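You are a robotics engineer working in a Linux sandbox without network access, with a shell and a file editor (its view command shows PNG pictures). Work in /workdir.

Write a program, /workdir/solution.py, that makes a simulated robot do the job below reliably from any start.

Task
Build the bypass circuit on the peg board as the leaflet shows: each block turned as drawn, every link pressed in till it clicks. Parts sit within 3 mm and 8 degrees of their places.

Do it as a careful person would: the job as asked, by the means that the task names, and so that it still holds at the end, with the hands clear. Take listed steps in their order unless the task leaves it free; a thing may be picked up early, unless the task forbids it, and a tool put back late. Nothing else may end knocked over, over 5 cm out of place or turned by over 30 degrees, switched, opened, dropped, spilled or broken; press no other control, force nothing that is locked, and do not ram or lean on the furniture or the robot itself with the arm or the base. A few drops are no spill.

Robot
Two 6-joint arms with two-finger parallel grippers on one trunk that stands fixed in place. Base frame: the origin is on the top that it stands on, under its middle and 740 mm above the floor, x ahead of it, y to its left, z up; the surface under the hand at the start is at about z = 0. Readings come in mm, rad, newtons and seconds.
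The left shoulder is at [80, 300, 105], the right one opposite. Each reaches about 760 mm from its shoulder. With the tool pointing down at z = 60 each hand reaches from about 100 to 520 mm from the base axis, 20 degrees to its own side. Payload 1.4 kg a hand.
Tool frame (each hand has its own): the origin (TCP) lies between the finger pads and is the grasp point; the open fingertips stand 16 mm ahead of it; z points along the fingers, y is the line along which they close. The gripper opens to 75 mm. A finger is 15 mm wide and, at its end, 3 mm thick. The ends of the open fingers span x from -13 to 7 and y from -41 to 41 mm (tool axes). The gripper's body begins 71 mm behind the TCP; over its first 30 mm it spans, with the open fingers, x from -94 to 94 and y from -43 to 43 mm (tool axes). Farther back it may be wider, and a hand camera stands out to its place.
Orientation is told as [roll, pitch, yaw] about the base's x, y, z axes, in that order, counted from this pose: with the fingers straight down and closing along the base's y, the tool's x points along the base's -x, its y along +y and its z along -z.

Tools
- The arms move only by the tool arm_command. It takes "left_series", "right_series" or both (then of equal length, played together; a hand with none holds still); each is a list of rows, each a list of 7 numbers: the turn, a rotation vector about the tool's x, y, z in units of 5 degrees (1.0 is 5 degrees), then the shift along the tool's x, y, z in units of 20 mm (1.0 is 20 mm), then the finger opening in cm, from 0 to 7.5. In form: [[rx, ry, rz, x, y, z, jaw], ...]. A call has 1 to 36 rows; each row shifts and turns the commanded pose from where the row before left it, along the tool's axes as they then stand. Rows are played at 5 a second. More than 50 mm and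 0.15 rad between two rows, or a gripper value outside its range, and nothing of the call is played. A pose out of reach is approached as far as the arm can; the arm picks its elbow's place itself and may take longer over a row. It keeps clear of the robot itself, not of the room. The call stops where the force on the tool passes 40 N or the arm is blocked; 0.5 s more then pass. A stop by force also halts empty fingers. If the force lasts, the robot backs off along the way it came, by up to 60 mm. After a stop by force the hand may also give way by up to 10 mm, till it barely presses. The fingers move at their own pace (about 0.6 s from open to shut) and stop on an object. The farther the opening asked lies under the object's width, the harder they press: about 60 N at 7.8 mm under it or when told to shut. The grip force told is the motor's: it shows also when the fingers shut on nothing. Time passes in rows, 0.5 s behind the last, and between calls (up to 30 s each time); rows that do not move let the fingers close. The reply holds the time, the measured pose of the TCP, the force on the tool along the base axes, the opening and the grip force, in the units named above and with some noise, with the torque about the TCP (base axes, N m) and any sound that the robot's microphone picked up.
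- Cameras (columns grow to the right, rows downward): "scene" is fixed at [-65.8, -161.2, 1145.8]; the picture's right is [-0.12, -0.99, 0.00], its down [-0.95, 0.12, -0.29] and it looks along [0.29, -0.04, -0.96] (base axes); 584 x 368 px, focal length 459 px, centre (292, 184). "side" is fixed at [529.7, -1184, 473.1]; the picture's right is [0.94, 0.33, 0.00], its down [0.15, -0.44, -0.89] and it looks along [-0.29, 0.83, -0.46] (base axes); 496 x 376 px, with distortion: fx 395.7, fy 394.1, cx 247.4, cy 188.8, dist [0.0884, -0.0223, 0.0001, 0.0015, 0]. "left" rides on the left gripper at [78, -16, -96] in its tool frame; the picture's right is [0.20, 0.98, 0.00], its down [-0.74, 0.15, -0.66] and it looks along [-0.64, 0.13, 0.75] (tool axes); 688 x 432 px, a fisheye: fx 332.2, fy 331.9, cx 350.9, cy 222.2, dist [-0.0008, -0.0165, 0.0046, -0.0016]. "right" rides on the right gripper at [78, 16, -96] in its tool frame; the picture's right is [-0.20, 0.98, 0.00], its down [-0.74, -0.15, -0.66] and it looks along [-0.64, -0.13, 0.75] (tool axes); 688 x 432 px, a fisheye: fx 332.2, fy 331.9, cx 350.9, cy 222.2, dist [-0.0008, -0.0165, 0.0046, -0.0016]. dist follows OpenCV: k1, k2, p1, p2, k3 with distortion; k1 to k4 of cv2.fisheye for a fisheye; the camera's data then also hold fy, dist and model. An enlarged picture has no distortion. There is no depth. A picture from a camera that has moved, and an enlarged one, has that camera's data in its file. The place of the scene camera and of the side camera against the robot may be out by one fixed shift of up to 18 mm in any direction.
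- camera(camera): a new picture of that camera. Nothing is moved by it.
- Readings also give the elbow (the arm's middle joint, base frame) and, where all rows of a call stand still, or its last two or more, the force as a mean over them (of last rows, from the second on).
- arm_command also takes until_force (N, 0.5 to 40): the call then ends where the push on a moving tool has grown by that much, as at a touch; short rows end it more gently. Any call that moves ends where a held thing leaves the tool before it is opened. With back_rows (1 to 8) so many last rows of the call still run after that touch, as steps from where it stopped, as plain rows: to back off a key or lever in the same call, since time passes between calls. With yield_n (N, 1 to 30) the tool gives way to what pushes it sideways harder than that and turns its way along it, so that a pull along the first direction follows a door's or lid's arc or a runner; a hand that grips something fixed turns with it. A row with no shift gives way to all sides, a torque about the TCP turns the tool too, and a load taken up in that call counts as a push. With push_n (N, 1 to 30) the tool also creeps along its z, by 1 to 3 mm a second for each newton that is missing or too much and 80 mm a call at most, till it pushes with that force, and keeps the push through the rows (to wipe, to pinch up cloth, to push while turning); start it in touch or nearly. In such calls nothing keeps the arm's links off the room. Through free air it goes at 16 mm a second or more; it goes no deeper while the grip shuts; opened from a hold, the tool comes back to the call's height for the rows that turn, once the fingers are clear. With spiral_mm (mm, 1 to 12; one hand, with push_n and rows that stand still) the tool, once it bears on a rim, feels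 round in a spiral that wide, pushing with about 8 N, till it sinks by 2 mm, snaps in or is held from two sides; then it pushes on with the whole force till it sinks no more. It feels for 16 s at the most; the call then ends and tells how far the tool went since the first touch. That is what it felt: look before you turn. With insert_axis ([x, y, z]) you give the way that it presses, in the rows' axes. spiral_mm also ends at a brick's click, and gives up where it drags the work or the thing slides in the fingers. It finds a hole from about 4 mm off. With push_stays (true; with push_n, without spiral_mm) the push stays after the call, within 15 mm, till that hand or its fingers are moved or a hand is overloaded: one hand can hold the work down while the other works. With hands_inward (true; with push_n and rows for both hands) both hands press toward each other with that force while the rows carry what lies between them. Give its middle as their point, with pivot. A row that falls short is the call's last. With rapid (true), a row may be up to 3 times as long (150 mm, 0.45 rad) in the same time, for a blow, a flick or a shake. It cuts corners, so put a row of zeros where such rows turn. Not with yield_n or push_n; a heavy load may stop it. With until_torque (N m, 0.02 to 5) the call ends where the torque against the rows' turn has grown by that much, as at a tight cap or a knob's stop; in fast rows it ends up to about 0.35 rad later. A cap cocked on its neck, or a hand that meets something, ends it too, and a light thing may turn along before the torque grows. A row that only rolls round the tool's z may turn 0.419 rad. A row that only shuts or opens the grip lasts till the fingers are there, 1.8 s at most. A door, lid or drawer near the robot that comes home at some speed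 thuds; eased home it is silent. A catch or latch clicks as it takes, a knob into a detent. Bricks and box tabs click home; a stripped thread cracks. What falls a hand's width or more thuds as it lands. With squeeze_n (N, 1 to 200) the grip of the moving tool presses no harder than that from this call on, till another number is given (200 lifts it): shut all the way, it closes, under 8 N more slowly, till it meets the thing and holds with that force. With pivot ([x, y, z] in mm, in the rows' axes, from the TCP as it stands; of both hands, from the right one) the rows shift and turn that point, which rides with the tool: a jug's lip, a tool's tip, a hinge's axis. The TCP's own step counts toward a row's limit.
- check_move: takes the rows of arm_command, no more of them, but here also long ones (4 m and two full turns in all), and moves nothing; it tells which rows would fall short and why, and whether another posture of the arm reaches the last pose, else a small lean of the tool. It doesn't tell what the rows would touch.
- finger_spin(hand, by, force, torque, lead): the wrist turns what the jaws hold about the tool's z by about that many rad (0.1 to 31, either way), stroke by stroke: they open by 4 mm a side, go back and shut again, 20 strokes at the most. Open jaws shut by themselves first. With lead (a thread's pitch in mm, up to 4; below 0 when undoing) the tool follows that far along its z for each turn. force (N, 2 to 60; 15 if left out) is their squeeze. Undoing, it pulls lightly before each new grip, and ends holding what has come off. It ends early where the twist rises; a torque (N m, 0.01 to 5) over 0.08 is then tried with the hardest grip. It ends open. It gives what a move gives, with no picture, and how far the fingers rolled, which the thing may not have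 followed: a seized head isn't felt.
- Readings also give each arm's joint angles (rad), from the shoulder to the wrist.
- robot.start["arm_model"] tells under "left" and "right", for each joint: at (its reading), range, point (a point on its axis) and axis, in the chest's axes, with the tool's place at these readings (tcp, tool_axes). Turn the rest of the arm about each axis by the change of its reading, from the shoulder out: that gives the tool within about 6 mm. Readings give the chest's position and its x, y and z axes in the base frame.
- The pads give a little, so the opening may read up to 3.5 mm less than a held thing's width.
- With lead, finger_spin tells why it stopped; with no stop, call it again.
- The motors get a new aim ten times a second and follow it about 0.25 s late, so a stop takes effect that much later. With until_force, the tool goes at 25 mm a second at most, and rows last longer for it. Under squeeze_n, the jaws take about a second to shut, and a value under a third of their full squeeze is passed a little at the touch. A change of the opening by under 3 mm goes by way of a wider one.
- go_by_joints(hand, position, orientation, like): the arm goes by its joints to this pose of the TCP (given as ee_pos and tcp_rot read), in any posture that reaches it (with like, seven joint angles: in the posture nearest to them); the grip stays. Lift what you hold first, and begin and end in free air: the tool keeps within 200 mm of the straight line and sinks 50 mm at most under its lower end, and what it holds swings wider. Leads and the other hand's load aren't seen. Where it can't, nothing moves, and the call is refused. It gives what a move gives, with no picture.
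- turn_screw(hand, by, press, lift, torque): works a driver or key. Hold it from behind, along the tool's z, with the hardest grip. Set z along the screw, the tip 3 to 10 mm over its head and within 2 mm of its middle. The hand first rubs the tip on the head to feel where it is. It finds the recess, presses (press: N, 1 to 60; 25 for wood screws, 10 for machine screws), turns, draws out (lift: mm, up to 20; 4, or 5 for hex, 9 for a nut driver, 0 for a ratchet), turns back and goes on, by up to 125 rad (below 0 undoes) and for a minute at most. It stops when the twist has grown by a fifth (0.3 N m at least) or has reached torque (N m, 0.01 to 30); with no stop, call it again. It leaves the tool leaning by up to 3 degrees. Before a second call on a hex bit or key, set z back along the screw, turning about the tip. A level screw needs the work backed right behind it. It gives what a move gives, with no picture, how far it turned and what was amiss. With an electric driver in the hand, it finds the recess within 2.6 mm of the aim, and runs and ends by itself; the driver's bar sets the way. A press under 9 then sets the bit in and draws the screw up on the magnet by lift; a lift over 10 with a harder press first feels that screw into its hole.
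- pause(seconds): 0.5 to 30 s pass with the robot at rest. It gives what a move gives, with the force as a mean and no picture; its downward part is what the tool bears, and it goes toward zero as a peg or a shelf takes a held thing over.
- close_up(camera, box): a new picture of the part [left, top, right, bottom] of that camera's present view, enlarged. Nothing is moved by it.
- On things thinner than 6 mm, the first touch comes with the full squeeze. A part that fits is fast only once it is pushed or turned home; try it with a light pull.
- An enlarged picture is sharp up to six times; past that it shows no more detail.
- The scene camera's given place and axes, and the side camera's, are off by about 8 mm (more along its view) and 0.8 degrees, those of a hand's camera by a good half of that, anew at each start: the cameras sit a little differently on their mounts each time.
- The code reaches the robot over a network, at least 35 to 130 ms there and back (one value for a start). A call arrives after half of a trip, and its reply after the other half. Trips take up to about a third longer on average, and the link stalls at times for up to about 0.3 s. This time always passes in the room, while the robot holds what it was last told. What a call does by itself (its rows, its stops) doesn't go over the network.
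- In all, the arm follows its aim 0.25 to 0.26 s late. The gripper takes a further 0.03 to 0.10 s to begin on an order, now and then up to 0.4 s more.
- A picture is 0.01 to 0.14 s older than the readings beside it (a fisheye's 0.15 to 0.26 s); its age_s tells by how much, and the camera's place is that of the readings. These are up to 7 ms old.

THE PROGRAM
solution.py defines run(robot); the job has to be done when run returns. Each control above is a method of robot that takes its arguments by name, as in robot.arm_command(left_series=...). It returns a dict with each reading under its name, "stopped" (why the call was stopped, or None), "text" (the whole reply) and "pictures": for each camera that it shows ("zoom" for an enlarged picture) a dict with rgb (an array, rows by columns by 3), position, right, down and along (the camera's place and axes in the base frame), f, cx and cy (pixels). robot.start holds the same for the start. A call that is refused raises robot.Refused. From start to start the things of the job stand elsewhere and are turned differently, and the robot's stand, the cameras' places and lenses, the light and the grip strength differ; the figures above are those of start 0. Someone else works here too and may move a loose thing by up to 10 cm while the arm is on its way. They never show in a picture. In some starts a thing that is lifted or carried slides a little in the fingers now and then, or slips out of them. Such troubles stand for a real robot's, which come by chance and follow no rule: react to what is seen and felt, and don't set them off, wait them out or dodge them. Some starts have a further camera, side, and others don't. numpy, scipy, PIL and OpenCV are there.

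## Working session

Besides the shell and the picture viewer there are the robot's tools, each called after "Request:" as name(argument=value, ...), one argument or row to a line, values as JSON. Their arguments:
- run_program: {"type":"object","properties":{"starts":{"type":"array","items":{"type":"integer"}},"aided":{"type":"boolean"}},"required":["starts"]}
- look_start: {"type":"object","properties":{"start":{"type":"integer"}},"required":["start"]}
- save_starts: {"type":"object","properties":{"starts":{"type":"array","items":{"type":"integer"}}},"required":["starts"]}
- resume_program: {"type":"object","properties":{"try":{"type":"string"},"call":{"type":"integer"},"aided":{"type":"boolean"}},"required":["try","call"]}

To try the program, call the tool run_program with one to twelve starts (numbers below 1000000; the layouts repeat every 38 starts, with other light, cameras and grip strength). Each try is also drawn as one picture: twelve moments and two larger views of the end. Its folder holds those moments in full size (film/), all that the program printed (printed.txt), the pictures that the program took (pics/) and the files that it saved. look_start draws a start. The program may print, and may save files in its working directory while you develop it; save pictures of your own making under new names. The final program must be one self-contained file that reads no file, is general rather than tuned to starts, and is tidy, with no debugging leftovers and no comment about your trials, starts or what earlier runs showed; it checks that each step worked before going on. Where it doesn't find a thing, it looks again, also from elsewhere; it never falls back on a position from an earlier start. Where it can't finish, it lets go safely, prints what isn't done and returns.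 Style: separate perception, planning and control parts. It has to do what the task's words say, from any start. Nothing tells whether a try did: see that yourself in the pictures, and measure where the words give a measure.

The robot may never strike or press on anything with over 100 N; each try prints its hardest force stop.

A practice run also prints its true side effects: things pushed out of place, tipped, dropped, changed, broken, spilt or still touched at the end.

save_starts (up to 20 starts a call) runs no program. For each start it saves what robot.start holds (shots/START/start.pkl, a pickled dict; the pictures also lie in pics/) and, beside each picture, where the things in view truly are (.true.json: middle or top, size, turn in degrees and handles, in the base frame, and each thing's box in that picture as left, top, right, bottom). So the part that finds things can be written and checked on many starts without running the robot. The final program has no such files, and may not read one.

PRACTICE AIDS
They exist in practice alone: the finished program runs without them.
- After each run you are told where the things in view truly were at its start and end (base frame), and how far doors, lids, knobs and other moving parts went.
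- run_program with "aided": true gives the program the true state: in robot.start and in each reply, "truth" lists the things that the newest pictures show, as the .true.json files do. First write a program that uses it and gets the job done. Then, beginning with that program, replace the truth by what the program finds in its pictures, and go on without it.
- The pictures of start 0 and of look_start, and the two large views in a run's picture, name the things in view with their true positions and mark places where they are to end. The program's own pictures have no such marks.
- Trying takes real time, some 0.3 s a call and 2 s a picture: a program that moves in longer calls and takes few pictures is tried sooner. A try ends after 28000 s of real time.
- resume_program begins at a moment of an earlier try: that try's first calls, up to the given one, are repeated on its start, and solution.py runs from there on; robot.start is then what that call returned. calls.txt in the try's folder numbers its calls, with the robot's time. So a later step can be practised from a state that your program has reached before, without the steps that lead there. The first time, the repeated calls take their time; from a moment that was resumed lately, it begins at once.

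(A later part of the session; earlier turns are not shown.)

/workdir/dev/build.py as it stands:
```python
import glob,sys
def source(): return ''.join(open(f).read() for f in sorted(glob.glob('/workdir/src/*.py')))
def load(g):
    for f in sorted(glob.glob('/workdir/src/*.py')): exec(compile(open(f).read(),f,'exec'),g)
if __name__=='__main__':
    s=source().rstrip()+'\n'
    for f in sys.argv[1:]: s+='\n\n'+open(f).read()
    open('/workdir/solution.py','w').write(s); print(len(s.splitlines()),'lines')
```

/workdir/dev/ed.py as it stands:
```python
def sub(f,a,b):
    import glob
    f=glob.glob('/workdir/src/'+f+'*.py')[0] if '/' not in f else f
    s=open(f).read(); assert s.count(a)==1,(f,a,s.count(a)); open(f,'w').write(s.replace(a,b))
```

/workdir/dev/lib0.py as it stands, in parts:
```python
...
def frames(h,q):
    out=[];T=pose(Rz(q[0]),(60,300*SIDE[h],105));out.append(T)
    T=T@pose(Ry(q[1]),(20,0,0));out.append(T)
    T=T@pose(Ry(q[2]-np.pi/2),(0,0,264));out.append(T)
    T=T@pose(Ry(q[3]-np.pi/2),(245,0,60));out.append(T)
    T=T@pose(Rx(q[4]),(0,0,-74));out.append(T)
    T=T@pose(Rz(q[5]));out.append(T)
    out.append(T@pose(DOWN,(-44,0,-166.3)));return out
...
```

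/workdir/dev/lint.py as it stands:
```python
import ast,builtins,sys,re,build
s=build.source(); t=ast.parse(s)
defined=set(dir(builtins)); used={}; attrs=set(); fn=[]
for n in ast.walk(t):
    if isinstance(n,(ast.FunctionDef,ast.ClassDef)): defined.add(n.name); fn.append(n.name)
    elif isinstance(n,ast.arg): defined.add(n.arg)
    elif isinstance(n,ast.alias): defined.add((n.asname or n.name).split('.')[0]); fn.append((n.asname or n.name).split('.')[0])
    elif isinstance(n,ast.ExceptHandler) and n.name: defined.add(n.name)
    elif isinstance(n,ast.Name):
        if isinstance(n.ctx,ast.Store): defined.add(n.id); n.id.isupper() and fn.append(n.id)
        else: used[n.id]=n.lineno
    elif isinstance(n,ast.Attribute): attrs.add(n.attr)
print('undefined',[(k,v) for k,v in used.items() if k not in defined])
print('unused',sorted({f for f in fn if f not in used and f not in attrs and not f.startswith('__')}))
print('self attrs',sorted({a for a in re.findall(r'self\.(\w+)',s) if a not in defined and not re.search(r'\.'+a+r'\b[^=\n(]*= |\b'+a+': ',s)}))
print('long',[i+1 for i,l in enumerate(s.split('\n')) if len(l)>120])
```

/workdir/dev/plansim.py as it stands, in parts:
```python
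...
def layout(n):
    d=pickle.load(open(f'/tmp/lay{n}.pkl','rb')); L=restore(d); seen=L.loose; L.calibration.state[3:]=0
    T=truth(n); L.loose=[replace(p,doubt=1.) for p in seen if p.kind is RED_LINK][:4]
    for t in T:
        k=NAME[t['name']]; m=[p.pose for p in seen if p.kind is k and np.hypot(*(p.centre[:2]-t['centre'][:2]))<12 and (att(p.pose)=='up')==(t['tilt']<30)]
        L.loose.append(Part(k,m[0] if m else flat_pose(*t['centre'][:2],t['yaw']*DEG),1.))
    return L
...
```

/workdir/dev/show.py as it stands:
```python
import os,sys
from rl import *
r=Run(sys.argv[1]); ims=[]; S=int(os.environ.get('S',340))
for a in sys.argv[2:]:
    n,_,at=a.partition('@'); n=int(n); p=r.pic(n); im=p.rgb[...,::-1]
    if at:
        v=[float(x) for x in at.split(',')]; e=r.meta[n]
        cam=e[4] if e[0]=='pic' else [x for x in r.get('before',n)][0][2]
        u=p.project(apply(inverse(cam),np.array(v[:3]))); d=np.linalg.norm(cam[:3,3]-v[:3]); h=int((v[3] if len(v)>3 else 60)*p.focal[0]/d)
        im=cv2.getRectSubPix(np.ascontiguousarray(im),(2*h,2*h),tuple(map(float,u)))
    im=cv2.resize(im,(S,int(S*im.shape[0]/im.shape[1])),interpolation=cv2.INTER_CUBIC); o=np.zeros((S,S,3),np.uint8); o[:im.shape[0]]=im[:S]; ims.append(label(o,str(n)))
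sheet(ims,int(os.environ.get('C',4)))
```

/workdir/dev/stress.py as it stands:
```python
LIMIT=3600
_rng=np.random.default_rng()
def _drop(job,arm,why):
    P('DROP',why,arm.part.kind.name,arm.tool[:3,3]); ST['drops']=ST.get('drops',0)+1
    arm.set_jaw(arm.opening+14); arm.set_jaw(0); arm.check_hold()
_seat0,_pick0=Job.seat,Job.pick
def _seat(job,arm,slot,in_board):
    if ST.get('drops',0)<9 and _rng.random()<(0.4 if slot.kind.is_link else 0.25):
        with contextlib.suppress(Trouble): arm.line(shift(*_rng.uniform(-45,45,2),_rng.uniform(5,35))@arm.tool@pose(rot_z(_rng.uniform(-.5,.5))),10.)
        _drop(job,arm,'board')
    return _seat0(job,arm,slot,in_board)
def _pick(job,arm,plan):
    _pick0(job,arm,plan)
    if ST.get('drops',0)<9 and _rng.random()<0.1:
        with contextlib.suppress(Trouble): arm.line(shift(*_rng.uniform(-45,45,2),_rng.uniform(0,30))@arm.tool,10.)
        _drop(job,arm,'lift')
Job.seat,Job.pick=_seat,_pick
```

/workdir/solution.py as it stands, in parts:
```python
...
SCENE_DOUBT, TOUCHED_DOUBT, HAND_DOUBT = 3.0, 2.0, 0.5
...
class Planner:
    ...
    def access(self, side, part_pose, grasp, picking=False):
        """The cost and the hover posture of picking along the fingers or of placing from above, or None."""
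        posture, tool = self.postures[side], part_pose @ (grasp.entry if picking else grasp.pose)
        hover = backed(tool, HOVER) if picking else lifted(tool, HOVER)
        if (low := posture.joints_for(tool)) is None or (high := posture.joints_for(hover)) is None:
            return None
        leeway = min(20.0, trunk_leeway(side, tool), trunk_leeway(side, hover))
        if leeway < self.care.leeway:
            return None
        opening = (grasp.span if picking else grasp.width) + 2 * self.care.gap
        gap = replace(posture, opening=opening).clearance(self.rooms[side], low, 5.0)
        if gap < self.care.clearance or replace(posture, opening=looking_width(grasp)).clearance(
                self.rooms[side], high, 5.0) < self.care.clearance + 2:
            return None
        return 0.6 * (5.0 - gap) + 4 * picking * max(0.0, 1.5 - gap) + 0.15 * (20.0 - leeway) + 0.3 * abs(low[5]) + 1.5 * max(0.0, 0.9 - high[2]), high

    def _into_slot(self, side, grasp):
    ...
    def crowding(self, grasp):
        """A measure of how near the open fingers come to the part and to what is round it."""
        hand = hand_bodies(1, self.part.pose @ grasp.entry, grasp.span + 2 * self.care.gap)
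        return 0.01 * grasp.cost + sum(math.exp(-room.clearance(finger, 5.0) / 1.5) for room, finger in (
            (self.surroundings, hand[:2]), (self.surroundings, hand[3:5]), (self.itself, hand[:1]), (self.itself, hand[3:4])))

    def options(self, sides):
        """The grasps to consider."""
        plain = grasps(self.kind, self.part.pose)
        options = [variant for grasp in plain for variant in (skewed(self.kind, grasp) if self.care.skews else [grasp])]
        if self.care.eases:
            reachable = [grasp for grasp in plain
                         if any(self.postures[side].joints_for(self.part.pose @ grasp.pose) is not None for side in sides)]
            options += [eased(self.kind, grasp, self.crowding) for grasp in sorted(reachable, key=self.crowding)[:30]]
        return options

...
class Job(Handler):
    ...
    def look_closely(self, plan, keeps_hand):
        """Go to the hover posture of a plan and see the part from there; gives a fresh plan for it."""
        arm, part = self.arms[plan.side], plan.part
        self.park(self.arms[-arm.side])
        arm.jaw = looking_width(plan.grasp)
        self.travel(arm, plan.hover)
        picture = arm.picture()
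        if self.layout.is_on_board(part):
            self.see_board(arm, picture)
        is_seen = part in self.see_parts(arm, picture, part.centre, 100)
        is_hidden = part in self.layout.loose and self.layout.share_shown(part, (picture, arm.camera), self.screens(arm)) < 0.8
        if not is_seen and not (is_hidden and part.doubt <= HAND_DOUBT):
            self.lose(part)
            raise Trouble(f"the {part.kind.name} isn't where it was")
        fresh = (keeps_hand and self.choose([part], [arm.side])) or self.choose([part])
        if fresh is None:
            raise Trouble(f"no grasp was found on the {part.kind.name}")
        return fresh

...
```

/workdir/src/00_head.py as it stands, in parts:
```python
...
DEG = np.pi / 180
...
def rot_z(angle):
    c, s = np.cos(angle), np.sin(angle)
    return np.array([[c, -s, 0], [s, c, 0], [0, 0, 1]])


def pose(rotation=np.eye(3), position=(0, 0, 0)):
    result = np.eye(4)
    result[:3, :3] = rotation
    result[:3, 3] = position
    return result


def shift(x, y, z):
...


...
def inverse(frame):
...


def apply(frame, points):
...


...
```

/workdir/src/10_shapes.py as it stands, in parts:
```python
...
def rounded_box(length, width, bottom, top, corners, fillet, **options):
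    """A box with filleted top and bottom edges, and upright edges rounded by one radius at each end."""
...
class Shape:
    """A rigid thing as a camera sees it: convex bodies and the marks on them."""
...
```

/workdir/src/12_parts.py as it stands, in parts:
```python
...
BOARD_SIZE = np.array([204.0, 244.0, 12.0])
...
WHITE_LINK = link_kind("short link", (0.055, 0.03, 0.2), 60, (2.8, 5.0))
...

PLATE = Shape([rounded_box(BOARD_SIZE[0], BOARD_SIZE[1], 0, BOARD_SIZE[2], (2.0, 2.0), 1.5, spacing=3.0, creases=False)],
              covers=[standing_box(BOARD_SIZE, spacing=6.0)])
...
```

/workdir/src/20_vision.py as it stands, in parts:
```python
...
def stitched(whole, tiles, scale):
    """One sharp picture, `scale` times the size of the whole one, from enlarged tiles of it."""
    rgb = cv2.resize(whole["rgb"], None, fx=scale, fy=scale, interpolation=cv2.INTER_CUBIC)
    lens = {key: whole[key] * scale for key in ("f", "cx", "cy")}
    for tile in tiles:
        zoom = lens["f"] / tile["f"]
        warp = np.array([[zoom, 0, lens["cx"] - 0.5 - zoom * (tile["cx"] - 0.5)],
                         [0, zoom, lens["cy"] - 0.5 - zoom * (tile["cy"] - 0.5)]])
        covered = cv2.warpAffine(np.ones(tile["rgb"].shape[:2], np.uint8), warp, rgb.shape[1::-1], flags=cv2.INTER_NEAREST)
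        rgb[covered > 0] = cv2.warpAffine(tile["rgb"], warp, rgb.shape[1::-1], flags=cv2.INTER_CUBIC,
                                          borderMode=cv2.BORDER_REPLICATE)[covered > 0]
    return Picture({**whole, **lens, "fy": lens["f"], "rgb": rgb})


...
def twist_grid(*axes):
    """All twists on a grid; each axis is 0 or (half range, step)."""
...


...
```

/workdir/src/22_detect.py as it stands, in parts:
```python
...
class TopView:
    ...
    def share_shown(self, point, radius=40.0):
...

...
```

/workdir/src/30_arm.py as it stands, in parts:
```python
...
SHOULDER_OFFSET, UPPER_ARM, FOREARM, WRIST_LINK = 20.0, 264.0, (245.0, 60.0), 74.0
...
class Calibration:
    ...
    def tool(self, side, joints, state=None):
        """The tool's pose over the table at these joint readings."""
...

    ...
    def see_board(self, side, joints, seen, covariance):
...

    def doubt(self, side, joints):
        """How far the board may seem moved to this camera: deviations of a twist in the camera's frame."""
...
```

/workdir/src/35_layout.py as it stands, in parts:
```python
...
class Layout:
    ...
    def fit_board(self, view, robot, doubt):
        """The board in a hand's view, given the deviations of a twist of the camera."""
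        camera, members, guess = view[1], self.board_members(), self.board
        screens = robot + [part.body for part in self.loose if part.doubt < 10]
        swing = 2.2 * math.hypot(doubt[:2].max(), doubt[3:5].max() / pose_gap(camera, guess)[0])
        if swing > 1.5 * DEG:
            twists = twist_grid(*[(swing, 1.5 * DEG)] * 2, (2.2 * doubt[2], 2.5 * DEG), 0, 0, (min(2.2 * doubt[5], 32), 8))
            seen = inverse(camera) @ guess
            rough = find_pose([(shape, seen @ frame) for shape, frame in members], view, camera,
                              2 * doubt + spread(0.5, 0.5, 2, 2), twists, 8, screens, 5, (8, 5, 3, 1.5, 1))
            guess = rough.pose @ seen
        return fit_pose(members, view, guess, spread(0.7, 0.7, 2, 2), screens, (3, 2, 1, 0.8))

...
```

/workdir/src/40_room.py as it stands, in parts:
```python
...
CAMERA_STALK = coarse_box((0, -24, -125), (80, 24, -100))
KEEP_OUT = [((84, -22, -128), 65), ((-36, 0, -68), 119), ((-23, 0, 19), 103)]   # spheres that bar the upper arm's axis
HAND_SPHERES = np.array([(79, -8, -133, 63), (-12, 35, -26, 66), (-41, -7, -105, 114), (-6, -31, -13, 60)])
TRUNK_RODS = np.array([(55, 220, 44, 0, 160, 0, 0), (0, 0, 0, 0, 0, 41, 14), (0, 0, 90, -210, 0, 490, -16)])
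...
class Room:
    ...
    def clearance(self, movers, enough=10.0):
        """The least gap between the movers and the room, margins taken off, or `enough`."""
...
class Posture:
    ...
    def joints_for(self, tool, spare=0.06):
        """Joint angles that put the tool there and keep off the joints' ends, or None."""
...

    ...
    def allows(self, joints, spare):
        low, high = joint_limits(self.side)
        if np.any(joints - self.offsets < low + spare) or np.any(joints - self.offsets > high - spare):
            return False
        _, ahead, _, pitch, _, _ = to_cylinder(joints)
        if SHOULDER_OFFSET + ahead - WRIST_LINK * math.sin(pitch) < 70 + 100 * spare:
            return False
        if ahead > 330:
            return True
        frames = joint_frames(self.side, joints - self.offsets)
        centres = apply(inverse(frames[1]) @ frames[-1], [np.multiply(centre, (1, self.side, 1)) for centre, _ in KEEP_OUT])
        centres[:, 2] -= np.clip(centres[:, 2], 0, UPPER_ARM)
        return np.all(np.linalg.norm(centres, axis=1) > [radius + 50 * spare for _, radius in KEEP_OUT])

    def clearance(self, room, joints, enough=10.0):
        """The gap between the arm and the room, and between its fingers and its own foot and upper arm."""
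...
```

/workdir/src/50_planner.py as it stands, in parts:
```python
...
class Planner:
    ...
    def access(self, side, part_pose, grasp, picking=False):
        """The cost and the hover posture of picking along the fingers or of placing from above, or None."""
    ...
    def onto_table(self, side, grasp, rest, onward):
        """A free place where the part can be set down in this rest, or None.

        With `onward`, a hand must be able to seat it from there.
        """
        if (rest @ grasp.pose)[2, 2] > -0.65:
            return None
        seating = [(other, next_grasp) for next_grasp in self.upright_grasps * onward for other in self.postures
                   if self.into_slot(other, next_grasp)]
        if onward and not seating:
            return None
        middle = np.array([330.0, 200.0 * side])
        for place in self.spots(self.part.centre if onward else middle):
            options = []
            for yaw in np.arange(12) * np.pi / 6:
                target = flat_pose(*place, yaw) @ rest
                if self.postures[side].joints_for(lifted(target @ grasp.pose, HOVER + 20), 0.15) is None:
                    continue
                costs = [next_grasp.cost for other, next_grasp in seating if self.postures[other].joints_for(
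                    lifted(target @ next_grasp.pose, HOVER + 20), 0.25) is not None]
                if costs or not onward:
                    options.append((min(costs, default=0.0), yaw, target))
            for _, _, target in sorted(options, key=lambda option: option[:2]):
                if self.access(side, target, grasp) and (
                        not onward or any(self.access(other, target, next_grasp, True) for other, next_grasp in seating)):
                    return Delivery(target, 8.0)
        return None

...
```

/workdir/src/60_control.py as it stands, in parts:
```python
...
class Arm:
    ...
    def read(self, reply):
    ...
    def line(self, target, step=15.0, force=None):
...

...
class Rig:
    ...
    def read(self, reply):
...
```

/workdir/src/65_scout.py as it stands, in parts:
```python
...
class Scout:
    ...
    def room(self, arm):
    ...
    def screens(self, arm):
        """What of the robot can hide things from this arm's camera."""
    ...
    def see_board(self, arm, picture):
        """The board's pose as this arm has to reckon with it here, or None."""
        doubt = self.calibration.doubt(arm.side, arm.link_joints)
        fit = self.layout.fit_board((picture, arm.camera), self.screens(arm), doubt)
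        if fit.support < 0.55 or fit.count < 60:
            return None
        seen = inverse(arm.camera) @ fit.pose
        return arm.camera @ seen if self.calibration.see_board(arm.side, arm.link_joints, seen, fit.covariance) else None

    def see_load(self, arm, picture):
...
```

```bash
cd /workdir/dev; export OMP_NUM_THREADS=1; grep -n "def stitched" -A16 ../src/20*; python3 - <<'EOF'
from ed import sub
sub('12','''PLATE = Shape([rounded_box(BOARD_SIZE[0], BOARD_SIZE[1], 0, BOARD_SIZE[2], (2.0, 2.0), 1.5, spacing=3.0, creases=False)],''',
'''PLATE = Shape([rounded_box(*BOARD_SIZE[:2], 0, BOARD_SIZE[2], (2.0, 2.0), 1.5, spacing=3.0, creases=False)],''')
sub('20','''        covered = cv2.warpAffine(np.ones(tile["rgb"].shape[:2], np.uint8), warp, rgb.shape[1::-1], flags=cv2.INTER_NEAREST)
''','''        ones = np.ones(tile["rgb"].shape[:2], np.uint8)
        covered = cv2.warpAffine(ones, warp, rgb.shape[1::-1], flags=cv2.INTER_NEAREST)
''')
sub('35','''            twists = twist_grid(*[(swing, 1.5 * DEG)] * 2, (2.2 * doubt[2], 2.5 * DEG), 0, 0, (min(2.2 * doubt[5], 32), 8))
''','''            tilts, rolls, depths = (swing, 1.5 * DEG), (2.2 * doubt[2], 2.5 * DEG), (min(2.2 * doubt[5], 32), 8)
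            twists = twist_grid(tilts, tilts, rolls, 0, 0, depths)
''')
sub('40','''        centres = apply(inverse(frames[1]) @ frames[-1], [np.multiply(centre, (1, self.side, 1)) for centre, _ in KEEP_OUT])
        centres[:, 2] -= np.clip(centres[:, 2], 0, UPPER_ARM)
        return np.all(np.linalg.norm(centres, axis=1) > [radius + 50 * spare for _, radius in KEEP_OUT])
''','''        centres = apply(inverse(frames[1]) @ frames[-1], KEEP_OUT[:, :3] * (1, self.side, 1))
        centres[:, 2] -= np.clip(centres[:, 2], 0, UPPER_ARM)
        return np.all(np.linalg.norm(centres, axis=1) > KEEP_OUT[:, 3] + 50 * spare)
''')
sub('40','''KEEP_OUT = [((84, -22, -128), 65), ((-36, 0, -68), 119), ((-23, 0, 19), 103)]   # spheres that bar the upper arm's axis
''','''KEEP_OUT = np.array([(84, -22, -128, 65), (-36, 0, -68, 119), (-23, 0, 19, 103)])   # spheres that bar the upper arm
''')
sub('50','''        return 0.6 * (5.0 - gap) + 4 * picking * max(0.0, 1.5 - gap) + 0.15 * (20.0 - leeway) + 0.3 * abs(low[5]) + 1.5 * max(0.0, 0.9 - high[2]), high
''','''        tightness = 0.6 * (5.0 - gap) + 4 * picking * max(0.0, 1.5 - gap) + 0.15 * (20.0 - leeway)
        return tightness + 0.3 * abs(low[5]) + 1.5 * max(0.0, 0.9 - high[2]), high
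''')
sub('50','''                if self.access(side, target, grasp) and (
                        not onward or any(self.access(other, target, next_grasp, True) for other, next_grasp in seating)):
''','''                next_picks = (self.access(other, target, next_grasp, True) for other, next_grasp in seating)
                if self.access(side, target, grasp) and (not onward or any(next_picks)):
''')
sub('50','''        return 0.01 * grasp.cost + sum(math.exp(-room.clearance(finger, 5.0) / 1.5) for room, finger in (
            (self.surroundings, hand[:2]), (self.surroundings, hand[3:5]), (self.itself, hand[:1]), (self.itself, hand[3:4])))
''','''        gaps = [room.clearance(finger, 5.0) for room in (self.surroundings, self.itself)
                for finger in (hand[:2], hand[3:5])]
        return sum(math.exp(-gap / 1.5) for gap in gaps) + 0.01 * grasp.cost
''')
sub('50','''            reachable = [grasp for grasp in plain
                         if any(self.postures[side].joints_for(self.part.pose @ grasp.pose) is not None for side in sides)]
''','''            reachable = [grasp for grasp in plain if any(
                self.postures[side].joints_for(self.part.pose @ grasp.pose) is not None for side in sides)]
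''')
sub('65','''        return arm.camera @ seen if self.calibration.see_board(arm.side, arm.link_joints, seen, fit.covariance) else None
''','''        is_believed = self.calibration.see_board(arm.side, arm.link_joints, seen, fit.covariance)
        return arm.camera @ seen if is_believed else None
''')
sub('70','''        is_hidden = part in self.layout.loose and self.layout.share_shown(part, (picture, arm.camera), self.screens(arm)) < 0.8
        if not is_seen and not (is_hidden and part.doubt <= HAND_DOUBT):
''','''        is_hidden = self.layout.share_shown(part, (picture, arm.camera), self.screens(arm)) < 0.8
        is_known = part in self.layout.loose and part.doubt <= HAND_DOUBT
        if not is_seen and not (is_hidden and is_known):
''')
EOF
python3 lint.py; python3 trench.py 8; python3 build.py trace.py stress.py
```

```text
73:def stitched(whole, tiles, scale):
74-    """One sharp picture, `scale` times the size of the whole one, from enlarged tiles of it."""
75-    rgb = cv2.resize(whole["rgb"], None, fx=scale, fy=scale, interpolation=cv2.INTER_CUBIC)
76-    lens = {key: whole[key] * scale for key in ("f", "cx", "cy")}
77-    for tile in tiles:
78-        zoom = lens["f"] / tile["f"]
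79-        warp = np.array([[zoom, 0, lens["cx"] - 0.5 - zoom * (tile["cx"] - 0.5)],
80-                         [0, zoom, lens["cy"] - 0.5 - zoom * (tile["cy"] - 0.5)]])
81-        covered = cv2.warpAffine(np.ones(tile["rgb"].shape[:2], np.uint8), warp, rgb.shape[1::-1], flags=cv2.INTER_NEAREST)
82-        rgb[covered > 0] = cv2.warpAffine(tile["rgb"], warp, rgb.shape[1::-1], flags=cv2.INTER_CUBIC,
83-                                          borderMode=cv2.BORDER_REPLICATE)[covered > 0]
84-    return Picture({**whole, **lens, "fy": lens["f"], "rgb": rgb})
85-
86-
87-@dataclass
88-class Fit:
89-    pose: np.ndarray          # of the fitted group, in the frame of the view
undefined []
unused ['run']
self attrs []
long []
0 sho down 26,-7/90 care1 ax1 g5.3 1.4 6.3 3s
1 sho down -33,-39/70 care1 ax1 g5.0 1.5 1.3 4s
2 lon lie -37,31/99 care0 ax0 g0.0 2.4 5.7 0s
3 sho down -40,-49/81 care1 ax1 g5.0 1.5 1.9 3s
4 sho down -35,-44/95 care0 ax0 g2.0 1.5 5.7 0s
5 sho down -35,-61/83 care0 ax0 g4.0 1.9 5.6 0s
6 sho down 42,-6/87 care0 ax0 g3.5 1.9 5.7 0s
7 lon lie -29,-37/95 care1 ax0 g7.1 1.1 3.7 2s
[(0, 8), (1, 8), (1.5, 4), (2, 1)] 8 15.459781169891357
2691 lines
```

```bash
cd /workdir/dev; python3 - <<'EOF'
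s=open('stress.py').read()
s=s.replace('''        with contextlib.suppress(Trouble): arm.line(shift(*_rng.uniform(-45,45,2),_rng.uniform(5,35))@arm.tool@pose(rot_z(_rng.uniform(-.5,.5))),10.)
''','''        d=_rng.uniform(-45,45,2); a=.5
        if slot.kind is WHITE_LINK: d=apply(job.layout.board,[_rng.choice([-36,36])+_rng.uniform(-8,8),_rng.uniform(-55,-5),0])[:2]-arm.tool[:2,3]; a=.2
        with contextlib.suppress(Trouble): arm.line(shift(*d,_rng.uniform(5,35))@arm.tool@pose(rot_z(_rng.uniform(-a,a))),10.)
''').replace("(0.4 if slot.kind.is_link else 0.25)","(0.45 if slot.kind.is_link else 0.08)").replace("<0.1:","<0.04:").replace("<9 ","<8 ")
open('stress.py','w').write(s)
EOF
python3 build.py trace.py stress.py
```

```text
2693 lines
```

Request:
run_program(
  starts=[76,79,48],
  aided=true,
)

```text
start 76: the program ran to its end; ended at 2573 s after 1519 calls; force stops 0; side effects: none; picture: runs/029_start76/film.png
truly, at the start (base frame, mm): inlet block middle [158.0, -191.0, 9.0], turned 112.0 degrees; outlet block middle [419.0, -124.0, 9.0], turned 172.0 degrees; tee block middle [184.0, -113.0, 9.0], turned -72.0 degrees; tee block middle [167.0, -288.0, 9.0], turned -168.0 degrees; coil block middle [421.0, 80.0, 9.0], turned 106.0 degrees; sensor block middle [333.0, 46.0, 9.0], turned -89.0 degrees; elbow block middle [19.0, -159.0, 9.0], turned -114.0 degrees; elbow block middle [339.0, -138.0, 9.0], turned 48.0 degrees; elbow block middle [253.0, -152.0, 9.0], turned -90.0 degrees; elbow block middle [497.0, 17.0, 9.0], turned -180.0 degrees; short link middle [307.0, -786.0, 9.0], turned 144.0 degrees; short link middle [490.0, -545.0, 9.0], turned -136.0 degrees; short link middle [226.0, -477.0, 9.0], turned 64.0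 degrees; short link middle [57.0, -625.0, 9.0], turned -7.0 degrees; short link middle [568.0, -589.0, 9.0], turned 80.0 degrees; short link middle [427.0, -765.0, 9.0], turned -130.0 degrees
truly, at the end (base frame, mm): inlet block middle [360.0, -260.0, 21.0], turned -90.0 degrees; outlet block middle [360.0, -380.0, 21.0], turned -90.0 degrees; tee block middle [360.0, -320.0, 21.0], turned -91.0 degrees; tee block middle [360.0, -440.0, 21.0], turned -90.0 degrees; coil block middle [432.0, -380.0, 21.0], turned 91.0 degrees; sensor block middle [288.0, -380.0, 21.0], turned 90.0 degrees; elbow block middle [432.0, -440.0, 21.0], turned 89.0 degrees; elbow block middle [288.0, -440.0, 21.0], turned 0.0 degrees; elbow block middle [288.0, -320.0, 21.0], turned -90.0 degrees; elbow block middle [432.0, -320.0, 21.0], turned 180.0 degrees; short link middle [360.0, -410.0, 32.0], turned 89.0 degrees; short link middle [432.0, -350.0, 32.0], turned 90.0 degrees; short link middle [288.0, -410.0, 32.0], turned 89.0 degrees; short link middle [360.0, -290.0, 32.0], turned 90.0 degrees; short link middle [288.0, -350.0, 32.0], turned 90.0 degrees; short link middle [432.0, -410.0, 32.0], turned 90.0 degrees
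Trouble: the inlet block slipped in the right hand.
Trouble: the coil block slipped in the right hand.
Trouble: the short link slipped in the right hand.
Trouble: the short link slipped in the right hand.
Trouble: the short link slipped in the right hand.
Trouble: the short link slipped in the right hand.
Trouble: the short link isn't where it was.
Trouble: the long link slipped in the right hand.
Trouble: the long link slipped in the right hand.
Trouble: the short link isn't where it was.
Trouble: the left arm was stopped: stopped in row 1 (right hand): the held thing left the tool; the commanded pose is now the measured one.
The long link at (-36, 30) on the board doesn't sit right.
The circuit is built.

start 79: the program ran to its end; ended at 2917 s after 1654 calls; force stops 0; side effects: none; picture: runs/029_start79/film.png
truly, at the start (base frame, mm): inlet block middle [408.0, 538.0, 9.0], turned -158.0 degrees; outlet block middle [436.0, 438.0, 9.0], turned 149.0 degrees; tee block middle [295.0, 341.0, 9.0], turned 25.0 degrees; tee block middle [595.0, 405.0, 9.0], turned -67.0 degrees; coil block middle [221.0, 192.0, 9.0], turned -2.0 degrees; sensor block middle [199.0, 290.0, 9.0], turned 75.0 degrees; elbow block middle [448.0, 372.0, 9.0], turned -177.0 degrees; elbow block middle [225.0, 409.0, 9.0], turned -30.0 degrees; elbow block middle [265.0, 488.0, 9.0], turned -115.0 degrees; elbow block middle [375.0, 370.0, 9.0], turned -170.0 degrees; short link middle [305.0, -4.0, 9.0], turned -15.0 degrees; short link middle [300.0, -224.0, 6.0], turned -43.0 degrees; short link middle [151.0, 85.0, 9.0], turned -158.0 degrees; short link middle [165.0, -51.0, 9.0], turned -38.0 degrees; short link middle [206.0, -262.0, 9.0], turned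 134.0 degrees; short link middle [128.0, 166.0, 9.0], turned 28.0 degrees
truly, at the end (base frame, mm): inlet block middle [360.0, 240.0, 21.0], turned -90.0 degrees; outlet block middle [360.0, 120.0, 21.0], turned -90.0 degrees; tee block middle [360.0, 60.0, 21.0], turned -90.0 degrees; tee block middle [360.0, 180.0, 21.0], turned -90.0 degrees; coil block middle [432.0, 120.0, 21.0], turned -90.0 degrees; sensor block middle [288.0, 120.0, 21.0], turned -92.0 degrees; elbow block middle [432.0, 60.0, 21.0], turned 90.0 degrees; elbow block middle [288.0, 60.0, 21.0], turned 0.0 degrees; elbow block middle [288.0, 180.0, 21.0], turned -90.0 degrees; elbow block middle [432.0, 180.0, 21.0], turned 180.0 degrees; short link middle [288.0, 150.0, 32.0], turned 91.0 degrees; short link middle [432.0, 150.0, 32.0], turned -91.0 degrees; short link middle [288.0, 90.0, 32.0], turned 90.0 degrees; short link middle [360.0, 90.0, 32.0], turned 90.0 degrees; short link middle [432.0, 90.0, 32.0], turned 90.0 degrees; short link middle [360.0, 210.0, 32.0], turned 91.0 degrees
Trouble: the tee block isn't where it was.
Trouble: the outlet block slipped in the left hand.
Trouble: the elbow block slipped in the left hand.
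Trouble: the elbow block slipped in the left hand.
Trouble: the left hand met something on its way.
Trouble: the long link slipped in the right hand.
Trouble: the long link slipped in the left hand.
Trouble: the long link slipped in the left hand.
Trouble: the short link slipped in the left hand.
Trouble: the short link slipped in the right hand.
Trouble: the long link slipped in the right hand.
Trouble: the short link swung in the right hand.
Trouble: the short link at (0, -60) on the board didn't go in.
The circuit is built.

start 48: the program ran to its end; ended at 3055 s after 1599 calls; force stops 0; side effects: none; picture: runs/029_start48/film.png
truly, at the start (base frame, mm): inlet block middle [361.0, 265.0, 9.0], turned 19.0 degrees; outlet block middle [387.0, 439.0, 9.0], turned 105.0 degrees; tee block middle [209.0, 185.0, 9.0], turned -31.0 degrees; tee block middle [560.0, 313.0, 9.0], turned 93.0 degrees; coil block middle [303.0, 520.0, 9.0], turned 85.0 degrees; sensor block middle [462.0, 375.0, 9.0], turned 130.0 degrees; elbow block middle [250.0, 324.0, 9.0], turned -132.0 degrees; elbow block middle [277.0, 224.0, 9.0], turned 12.0 degrees; elbow block middle [455.0, 239.0, 9.0], turned -68.0 degrees; elbow block middle [139.0, 432.0, 9.0], turned -40.0 degrees; short link middle [92.0, -64.0, 9.0], turned 24.0 degrees; short link middle [144.0, -168.0, 9.0], turned -110.0 degrees; short link middle [608.0, -270.0, 9.0], turned 104.0 degrees; short link middle [192.0, -302.0, 9.0], turned -101.0 degrees; short link middle [182.0, -105.0, 9.0], turned 11.0 degrees; short link middle [280.0, -364.0, 9.0], turned 101.0 degrees
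truly, at the end (base frame, mm): inlet block middle [360.0, 140.0, 21.0], turned -90.0 degrees; outlet block middle [360.0, 20.0, 21.0], turned -90.0 degrees; tee block middle [360.0, 80.0, 21.0], turned -90.0 degrees; tee block middle [360.0, -40.0, 21.0], turned -89.0 degrees; coil block middle [432.0, 20.0, 21.0], turned 91.0 degrees; sensor block middle [288.0, 20.0, 21.0], turned 90.0 degrees; elbow block middle [432.0, 80.0, 21.0], turned -180.0 degrees; elbow block middle [288.0, -40.0, 21.0], turned 0.0 degrees; elbow block middle [288.0, 80.0, 21.0], turned -91.0 degrees; elbow block middle [432.0, -40.0, 21.0], turned 89.0 degrees; short link middle [288.0, 50.0, 32.0], turned -90.0 degrees; short link middle [360.0, 110.0, 32.0], turned -90.0 degrees; short link middle [432.0, 50.0, 32.0], turned -90.0 degrees; short link middle [360.0, -10.0, 32.0], turned -90.0 degrees; short link middle [303.0, 54.0, 21.0], turned -178.0 degrees; short link middle [288.0, -10.0, 32.0], turned -90.0 degrees
Trouble: the inlet block slipped in the left hand.
Trouble: the sensor block slipped in the left hand.
Trouble: the elbow block slipped in the left hand.
Trouble: the long link isn't where it was.
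Trouble: the long link slipped in the right hand.
Trouble: the long link isn't where it was.
Trouble: the long link isn't where it was.
Trouble: the long link slipped in the right hand.
Trouble: the short link slipped in the left hand.
Trouble: the long link slipped in the left hand.
Trouble: the short link slipped in the left hand.
Not done: short link at (72, -60) on the board.
```

```bash
cd /workdir/runs; grep -n "DROP\|RECOVER\|END\|SEAT sh\|SEAT lo" 029_start48/out.txt | cut -c1-150 | tail -32
```

```text
41:  99  208  DROP lift inlet block [389.3 277.   70.7]
42: 101  211  RECOVER the inlet block slipped in the left hand [(0.0, array([387.8, 276.8,  69.8])), (74.9, array([-101.9, -500.7,  155.9]))]
122: 333  571  DROP lift sensor block [467.8 354.7  86.7]
123: 335  573  RECOVER the sensor block slipped in the left hand [(0.0, array([466.6, 353.6,  84.9])), (27.0, array([-111. , -492.1,  151.8]))]
144: 385  640  DROP board elbow block [269.4 -17.8  96.6]
145: 387  642  RECOVER the elbow block slipped in the left hand [(0.0, array([269.6, -17.7,  98.2])), (27.0, array([-111. , -491.9,  151.8]))]
201: 525  856  RECOVER the long link isn't where it was [(55.9, array([116.2,  71.3,  62. ])), (27.0, array([-111.1, -490.2,  151.4]))]
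210: 551  910  DROP board long link [328.9 -28.9  84.5]
211: 553  912  RECOVER the long link slipped in the right hand [(74.9, array([-109.2,  484.8,  157.6])), (0.0, array([327.4, -28.9,  84. ]))]
221: 562  925  RECOVER the long link isn't where it was [(74.9, array([-109.1,  484.8,  157.8])), (55.1, array([330.2,  -9. ,  86.9]))]
229: 570  942  RECOVER the long link isn't where it was [(74.9, array([-109. ,  484.7,  157.9])), (55.1, array([320.2, -10.5,  84.7]))]
250: 642 1084  DROP board long link [279.7 -49.4  98.2]
251: 644 1086  RECOVER the long link slipped in the right hand [(73.0, array([-105.9,  485.2,  159. ])), (0.0, array([279.4, -49.1,  98.3]))]
269: 695 1183  DROP board short link [403.2  49.1 105.5]
270: 697 1185  RECOVER the short link slipped in the left hand [(0.0, array([403.2,  49.1, 105.6])), (27.0, array([-110.6, -489.7,  155.1]))]
280: 718 1225  DROP board long link [431.9 120.1  98.2]
281: 720 1227  RECOVER the long link slipped in the left hand [(0.0, array([430.3, 120.4,  96.6])), (27.0, array([-110.6, -489.7,  155.3]))]
292: 748 1288  SEAT short link at (-72, -60) on the board real 1121
303: 783 1349  DROP board short link [289.2  58.6  86.8]
304: 785 1351  RECOVER the short link slipped in the left hand [(0.0, array([288.9,  59.7,  86.6])), (74.9, array([-111.7, -488.7,  156.6]))]
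315: 809 1396  SEAT long link at (36, 30) on the board real 1217
326: 848 1448  SEAT short link at (-72, 0) on the board real 1259
342: 904 1545  SEAT long link at (-36, -90) on the board real 1345
361: 963 1618  SEAT short link at (0, -60) on the board real 1409
377:1024 1734  SEAT long link at (36, -90) on the board real 1506
393:1081 1830  SEAT long link at (-36, 30) on the board real 1590
412:1135 1906  SEAT short link at (0, 60) on the board real 1659
430:1201 2035  SEAT short link at (72, 0) on the board real 1754
578:1599 3053  END real 2461
```

```bash
cd /workdir/runs; n=$(grep "left arm was stopped" 029_start76/out.txt | head -1 | awk '{print $1}'); awk -v n=$n '$1>=n-45 && $1<=n+110' 029_start76/out.txt | cut -c1-190
```

```text
1027 1661   load p1026 10.8 new [ 1.3 -1.7 -0.1 -0.3  0.3  1.6]
1030 1671  DROP board long link [ 400.9 -478.9  118.8]
1032 1674  RECOVER the long link slipped in the right hand [(26.8, array([-110.7,  490.3,  155.3])), (0.0, array([ 400.1, -479.6,  118.8]))]
1035 1677  LOSE lon(402,-479,105 up 21 s193)
1035 1677   forget lon(402,-479,105 up 21 s193)
1035 1677  INSPECT [ 402.4 -478.5  105.1]
1038 1679   parts p1038 5s lon(414,-490,7 lie 6 s225) sho(330,-384,22 lie 88 s135)
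1038 1679  plan 1s 2 ('R', 'sho(330,-384,22 lie 88 s135)', 'axis', 0, 'g2.0 c10.6 care0')
1041 1688   board p1041 0.84 2773 [-0.  -0.1  0.2  0.3  0.3 -0.1] doubt [0.  0.  0.  0.2 0.2 0.1]
1041 1688   parts p1041 3s sho(320,-354,22 lie 86 s97)
1041 1688  LOSE sho(330,-384,22 lie 88 s135)
1041 1688   forget sho(330,-384,22 lie 88 s135)
1041 1688  RECOVER the short link isn't where it was [(26.8, array([-110.7,  490.3,  155.6])), (75.0, array([ 327.4, -381.1,   73. ]))]
1043 1694  INSPECT [ 329.9 -384.3   22.1]
1046 1696   parts p1046 5s sho(319,-354,22 lie 86 s57)
1046 1696  plan 1s 2 ('R', 'lon(414,-490,7 lie 6 s225)', 'axis', 0, 'g5.5 c16.8 care0')
1049 1707   parts p1049 3s lon(413,-490,6 lie 7 s77)
1049 1707  plan 2s 1 ('R', 'lon(413,-490,6 lie 7 s77)', 'axis', 0, 'g1.5 c12.4 care1')
1052 1716   parts p1052 3s lon(413,-490,5 lie 6 s194)
1052 1716  plan 2s 1 ('R', 'lon(413,-490,5 lie 6 s194)', 'axis', 0, 'g0.0 c10.3 care1')
1057 1727   grip off [-0.1  0.2 -0.3  1.2 -0.3  0.9]
1062 1731   load p1061 56.8 new [0. 0. 0. 0. 0. 0.]
1062 1731  HANDOVER [260.   0. 140.]
1064 1741    !  thud None [[0.9, 0.6, 1.9]]
1067 1742   load p1066 0.0 m NONE
1068 1744    ! stopped in row 1 (right hand): the held thing left the tool  None [[0.9, -0.9, -0.9]]
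1068 1744  RECOVER the left arm was stopped: stopped in row 1 (right hand): the held thing left the tool; the commanded pose is now the measured one [(29.8, array([-109.9,  489.3,  155.7])),
1071 1747  LOSE lon(247,2,145 lie -132 s194)
1071 1747   forget lon(247,2,145 lie -132 s194)
1071 1747  INSPECT [247.3   2.5 144.8]
1074 1751   parts p1074 0s lon(197,85,5 lie 75 s193)
1074 1751  plan 1s 2 ('R', 'lon(197,85,5 lie 75 s193)', 'axis', 2, 'g0.0 c9.2 care0')
1077 1757   parts p1077 1s lon(198,82,7 lie 73 s180)
1077 1757  plan 0s 1 ('R', 'lon(198,82,7 lie 73 s180)', 'axis', 2, 'g0.0 c8.1 care0')
1082 1764   grip off [ 0.2 -0.2  0.3  0.   0.1 -1.3]
1087 1768   load p1086 10.0 new [ 0.5 -3.4  0.2 -0.   0.3 -1.8]
1087 1768  HANDOVER [260.   0. 140.]
1091 1775   load p1090 10.0 m [ 0.  0. -0. -0. -0.  0.]
1097 1789   offered p1096 [ 2.5 -2.7  0.1]
1102 1796   grip off [-0.1 -0.2  0.1 -1.5  0.6 -0.1]
1111 1818   load p1110 56.8 new [ 0.  0.  0. -0.  0.  0.]
1113 1825  SETDOWN [270. -30.   0.] up
1116 1826   load p1115 56.8 m [ 0.  0.  0. -0.  0.  0.]
1122 1836  plan 0s 2 ('R', 'lon(270,-30,12 up 0 s180)', 'axis', 1, 'g0.0 c1.6 care0')
1130 1867   parts p1130 1s lon(274,-28,13 up -1 s216)
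1130 1867  plan 0s 1 ('R', 'lon(274,-28,13 up -1 s216)', 'axis', 1, 'g0.0 c0.4 care0')
1135 1874   grip off [ 0.2  0.   0.2 -0.3  0.2 -0. ]
1140 1878   load p1139 10.8 new [ 0.9  0.1  0.5  1.1  0.4 -1.3]
1142 1886  SEAT long link at (36, -90) on the board real 1669
1147 1890   load p1146 10.8 m [ 0.   0.  -0.1 -0.  -0.  -0. ]
1147 1890   board p1146 0.83 1970 [-0.2 -0.1  0.   0.2  0.5  0. ] doubt [0.  0.  0.  0.2 0.2 0.2]
1150 1893   push from [ 0.   0.3 11.9] [ 0.1 -0.2 -0.1] 
1153 1898   pushed True [-0.2 -0.1  0.5] 6.8/0.8/-0N 2.9/0.1/1N 0.5/0.2/2N 
1158 1904   board p1158 0.82 2293 [ 0.   0.1  0.2 -0.6  0.  -0.1] doubt [0.  0.  0.  0.2 0.2 0.2]
1158 1904  plan 3s 1 ('R', 'sho(319,-354,22 lie 86 s57)', 'axis', 2, 'g6.0 c19.1 care1')
1162 1915   board p1162 0.82 2521 [ 0.2 -0.1  0.1  0.1  0.   0. ] doubt [0.1 0.  0.1 0.2 0.3 0.2]
1162 1915   parts p1162 2s
1162 1915  plan 3s 1 ('R', 'sho(319,-354,22 lie 86 s57)', 'axis', 2, 'g6.0 c18.0 care1')
1167 1927   grip off [ 0.   0.1 -0.   0.5  0.6 -0.1]
1169 1930    !  pop None [[0.0, -0.6, -0.6]]
1172 1931   load p1171 9.6 new [ 0.2 -4.7  0.9  1.4 -0.2  0.5]
1172 1931  HANDOVER [260.   0. 140.]
1177 1945   load p1176 9.6 m [ 0.2 -7.8 -0.9  2.1  0.5 -2.7]
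```

```bash
cd /workdir/runs; awk '$1>=780 && $1<=870' 029_start48/out.txt | cut -c1-170; awk '$1>=1210' 029_start48/out.txt | grep -v "FURTHER\|parts p[0-9]* [0-9]*s$" | cut -c1-170 | head -40
```

```text
 782 1345   load p781 11.0 new [-0.  -0.5  0.1  0.3  0.3 -0.4]
 783 1349  DROP board short link [289.2  58.6  86.8]
 785 1351  RECOVER the short link slipped in the left hand [(0.0, array([288.9,  59.7,  86.6])), (74.9, array([-111.7, -488.7,  156.6]))]
 788 1354  LOSE sho(289,61,73 up -87 s144)
 788 1354   forget sho(289,61,73 up -87 s144)
 788 1354  INSPECT [289.2  60.6  73. ]
 791 1358   parts p791 4s lon(460,213,5 lie 9 s253) lon(210,51,11 up 1 s170) lon(200,-51,5 lie 167 s150)
 794 1366   parts p794 5s lon(200,-51,5 lie 168 s135) lon(210,51,13 up 1 s106) sho(404,44,25 up 104 s79)
 794 1366  plan 1s 8 ('L', 'lon(210,51,13 up 1 s106)', 'axis', 1, 'g0.0 c1.0 care0')
 797 1375   parts p797 2s lon(209,50,11 up 0 s108)
 797 1375  plan 0s 1 ('L', 'lon(209,50,11 up 0 s108)', 'axis', 1, 'g0.0 c0.8 care0')
 802 1383   grip off [ 0.2 -0.  -0.2 -0.2  0.2  0.2]
 807 1388   load p806 11.0 new [-0.7  0.6  0.   0.4 -0.1 -2.3]
 809 1396  SEAT long link at (36, 30) on the board real 1217
 814 1400   load p813 11.0 m [-0.  0. -0. -0.  0. -0.]
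 814 1400   board p813 0.81 1871 [-0.1  0.1 -0.1 -0.1 -0.2 -0.3] doubt [0.1 0.  0.  0.2 0.2 0.2]
 825 1412   push from [-0.4  0.5  9.9] [-0.1 -0.  -0.1] 
 828 1416   pushed True [-0.4 -0.5  0.5] 5.4/0.4/-0N 1.9/0.5/1N 0.5/0.5/5N 
 833 1422   board p833 0.79 2082 [-0.1  0.1 -0.1 -0.3 -0.5  0.1] doubt [0.1 0.  0.  0.2 0.2 0.2]
 833 1422  plan 0s 7 ('L', 'sho(100,-64,13 up 27 s69)', 'axis', 1, 'g0.5 c2.1 care0')
 836 1429   parts p836 1s sho(97,-64,12 up 27 s161)
 836 1429  plan 0s 1 ('L', 'sho(97,-64,12 up 27 s161)', 'axis', 1, 'g0.5 c1.2 care0')
 841 1436   grip off [-0.3  0.2 -0.1  0.8  0.1  0.8]
 846 1440   load p845 11.0 new [ 0.1 -1.1  0.5 -1.1  0.4  0.6]
 848 1448  SEAT short link at (-72, 0) on the board real 1259
 853 1452   load p852 11.0 m [ 0.  -0.  -0.   0.  -0.1 -0. ]
 853 1452   board p852 0.81 2103 [ 0.1  0.2  0.  -0.6  1.3  0.6] doubt [0.1 0.1 0.1 0.3 0.3 0.3]
 857 1456   push from [ 0.3  0.2 10. ] [-0.2 -0.   0.1] [ 1.  1. 11.  0.  1.]
 861 1462   pushed True [ 0.1 -0.3 -1.6] 5.2/0.8/0N 2.6/0.8/-0N 0.6/0.4/2N -1.6/0.4/8N [0. 0. 0. 0. 1.]
 866 1468   board p866 0.78 2592 [ 0.1 -0.   0.  -0.   0.9  0.7] doubt [0.1 0.1 0.1 0.3 0.3 0.3]
 866 1468  plan 1s 6 ('L', 'lon(460,213,5 lie 9 s253)', 'axis', 0, 'g0.5 c10.2 care0')
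 869 1475   parts p869 3s lon(458,209,5 lie 8 s110)
 869 1475  plan 0s 1 ('L', 'lon(458,209,5 lie 8 s110)', 'axis', 0, 'g0.5 c9.9 care0')
1210 2043   push from [-0.4  0.5 11.5] [-0.2  0.1 -0.2] [-1. -1. 11.  0.  1.]
1215 2050   pushed True [-0.6  0.9 -0.3] 7.3/0.6/3N 6.4/1.0/4N 4.9/0.5/14N 4.0/0.4/13N -0.3/0.9/7N [0. 0. 0. 0. 1.]
1220 2055   board p1220 0.81 2736 [-0.1 -0.2 -0.1 -0.3 -1.1  0.4] doubt [0.1 0.  0.1 0.2 0.2 0.2]
1220 2055  INSPECT [389.8 184.    6. ]
1226 2066  INSPECT [321.5 185.    5.5]
1241 2106  SURVEY
1261 2121   locate 0.89 [  -0.1   -0.     2.7  360.8 -203.     0. ]
1261 2121   locate 0.97 [ -0.6   1.5   3.  552.    9.6  -3.6]
1261 2121  INSPECT [544.7 196.3   6. ]
1269 2152  INSPECT [262.2 160.6   9.1]
1344 2391  SURVEY
1364 2407   locate 0.88 [  -0.1   -0.     2.7  360.8 -203.     0. ]
1364 2407   locate 0.96 [ -0.6   1.5   3.  552.    9.6  -3.5]
1364 2407  INSPECT [544.8 195.2   6. ]
1372 2438  INSPECT [ 564.4 -174.7    6. ]
1383 2470  INSPECT [262.  160.5   9.1]
1581 3050  SURVEY
1599 3053   locate 0.87 [  -0.1   -0.     2.7  360.8 -203.     0. ]
1599 3053   locate 0.97 [ -0.6   1.5   3.  552.    9.6  -3.5]
1599 3053  END real 2461
```

```bash
cd /workdir/dev; export OMP_NUM_THREADS=1; S=330 python3 show.py 029_start48 $(grep "parts p" ../runs/029_start48/out.txt | awk '$1>785 && $1<800{print $1"@303,54,20,55"}') $(grep "board p" ../runs/029_start48/out.txt | awk '$1>848 && $1<865{print $1"@303,54,20,55"}'); cp /tmp/o.png /tmp/o1.png;  S=330 python3 show.py 029_start76 1041@320,-354,22,50 1046@320,-354,22,50 1162@320,-354,22,50 1171@320,-354,22,70; python3 -c "
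import cv2,numpy as np
cv2.imwrite('/tmp/o.png',np.vstack([cv2.imread('/tmp/o1.png'),cv2.imread('/tmp/o.png')]))"
```

```text
(no output)
```

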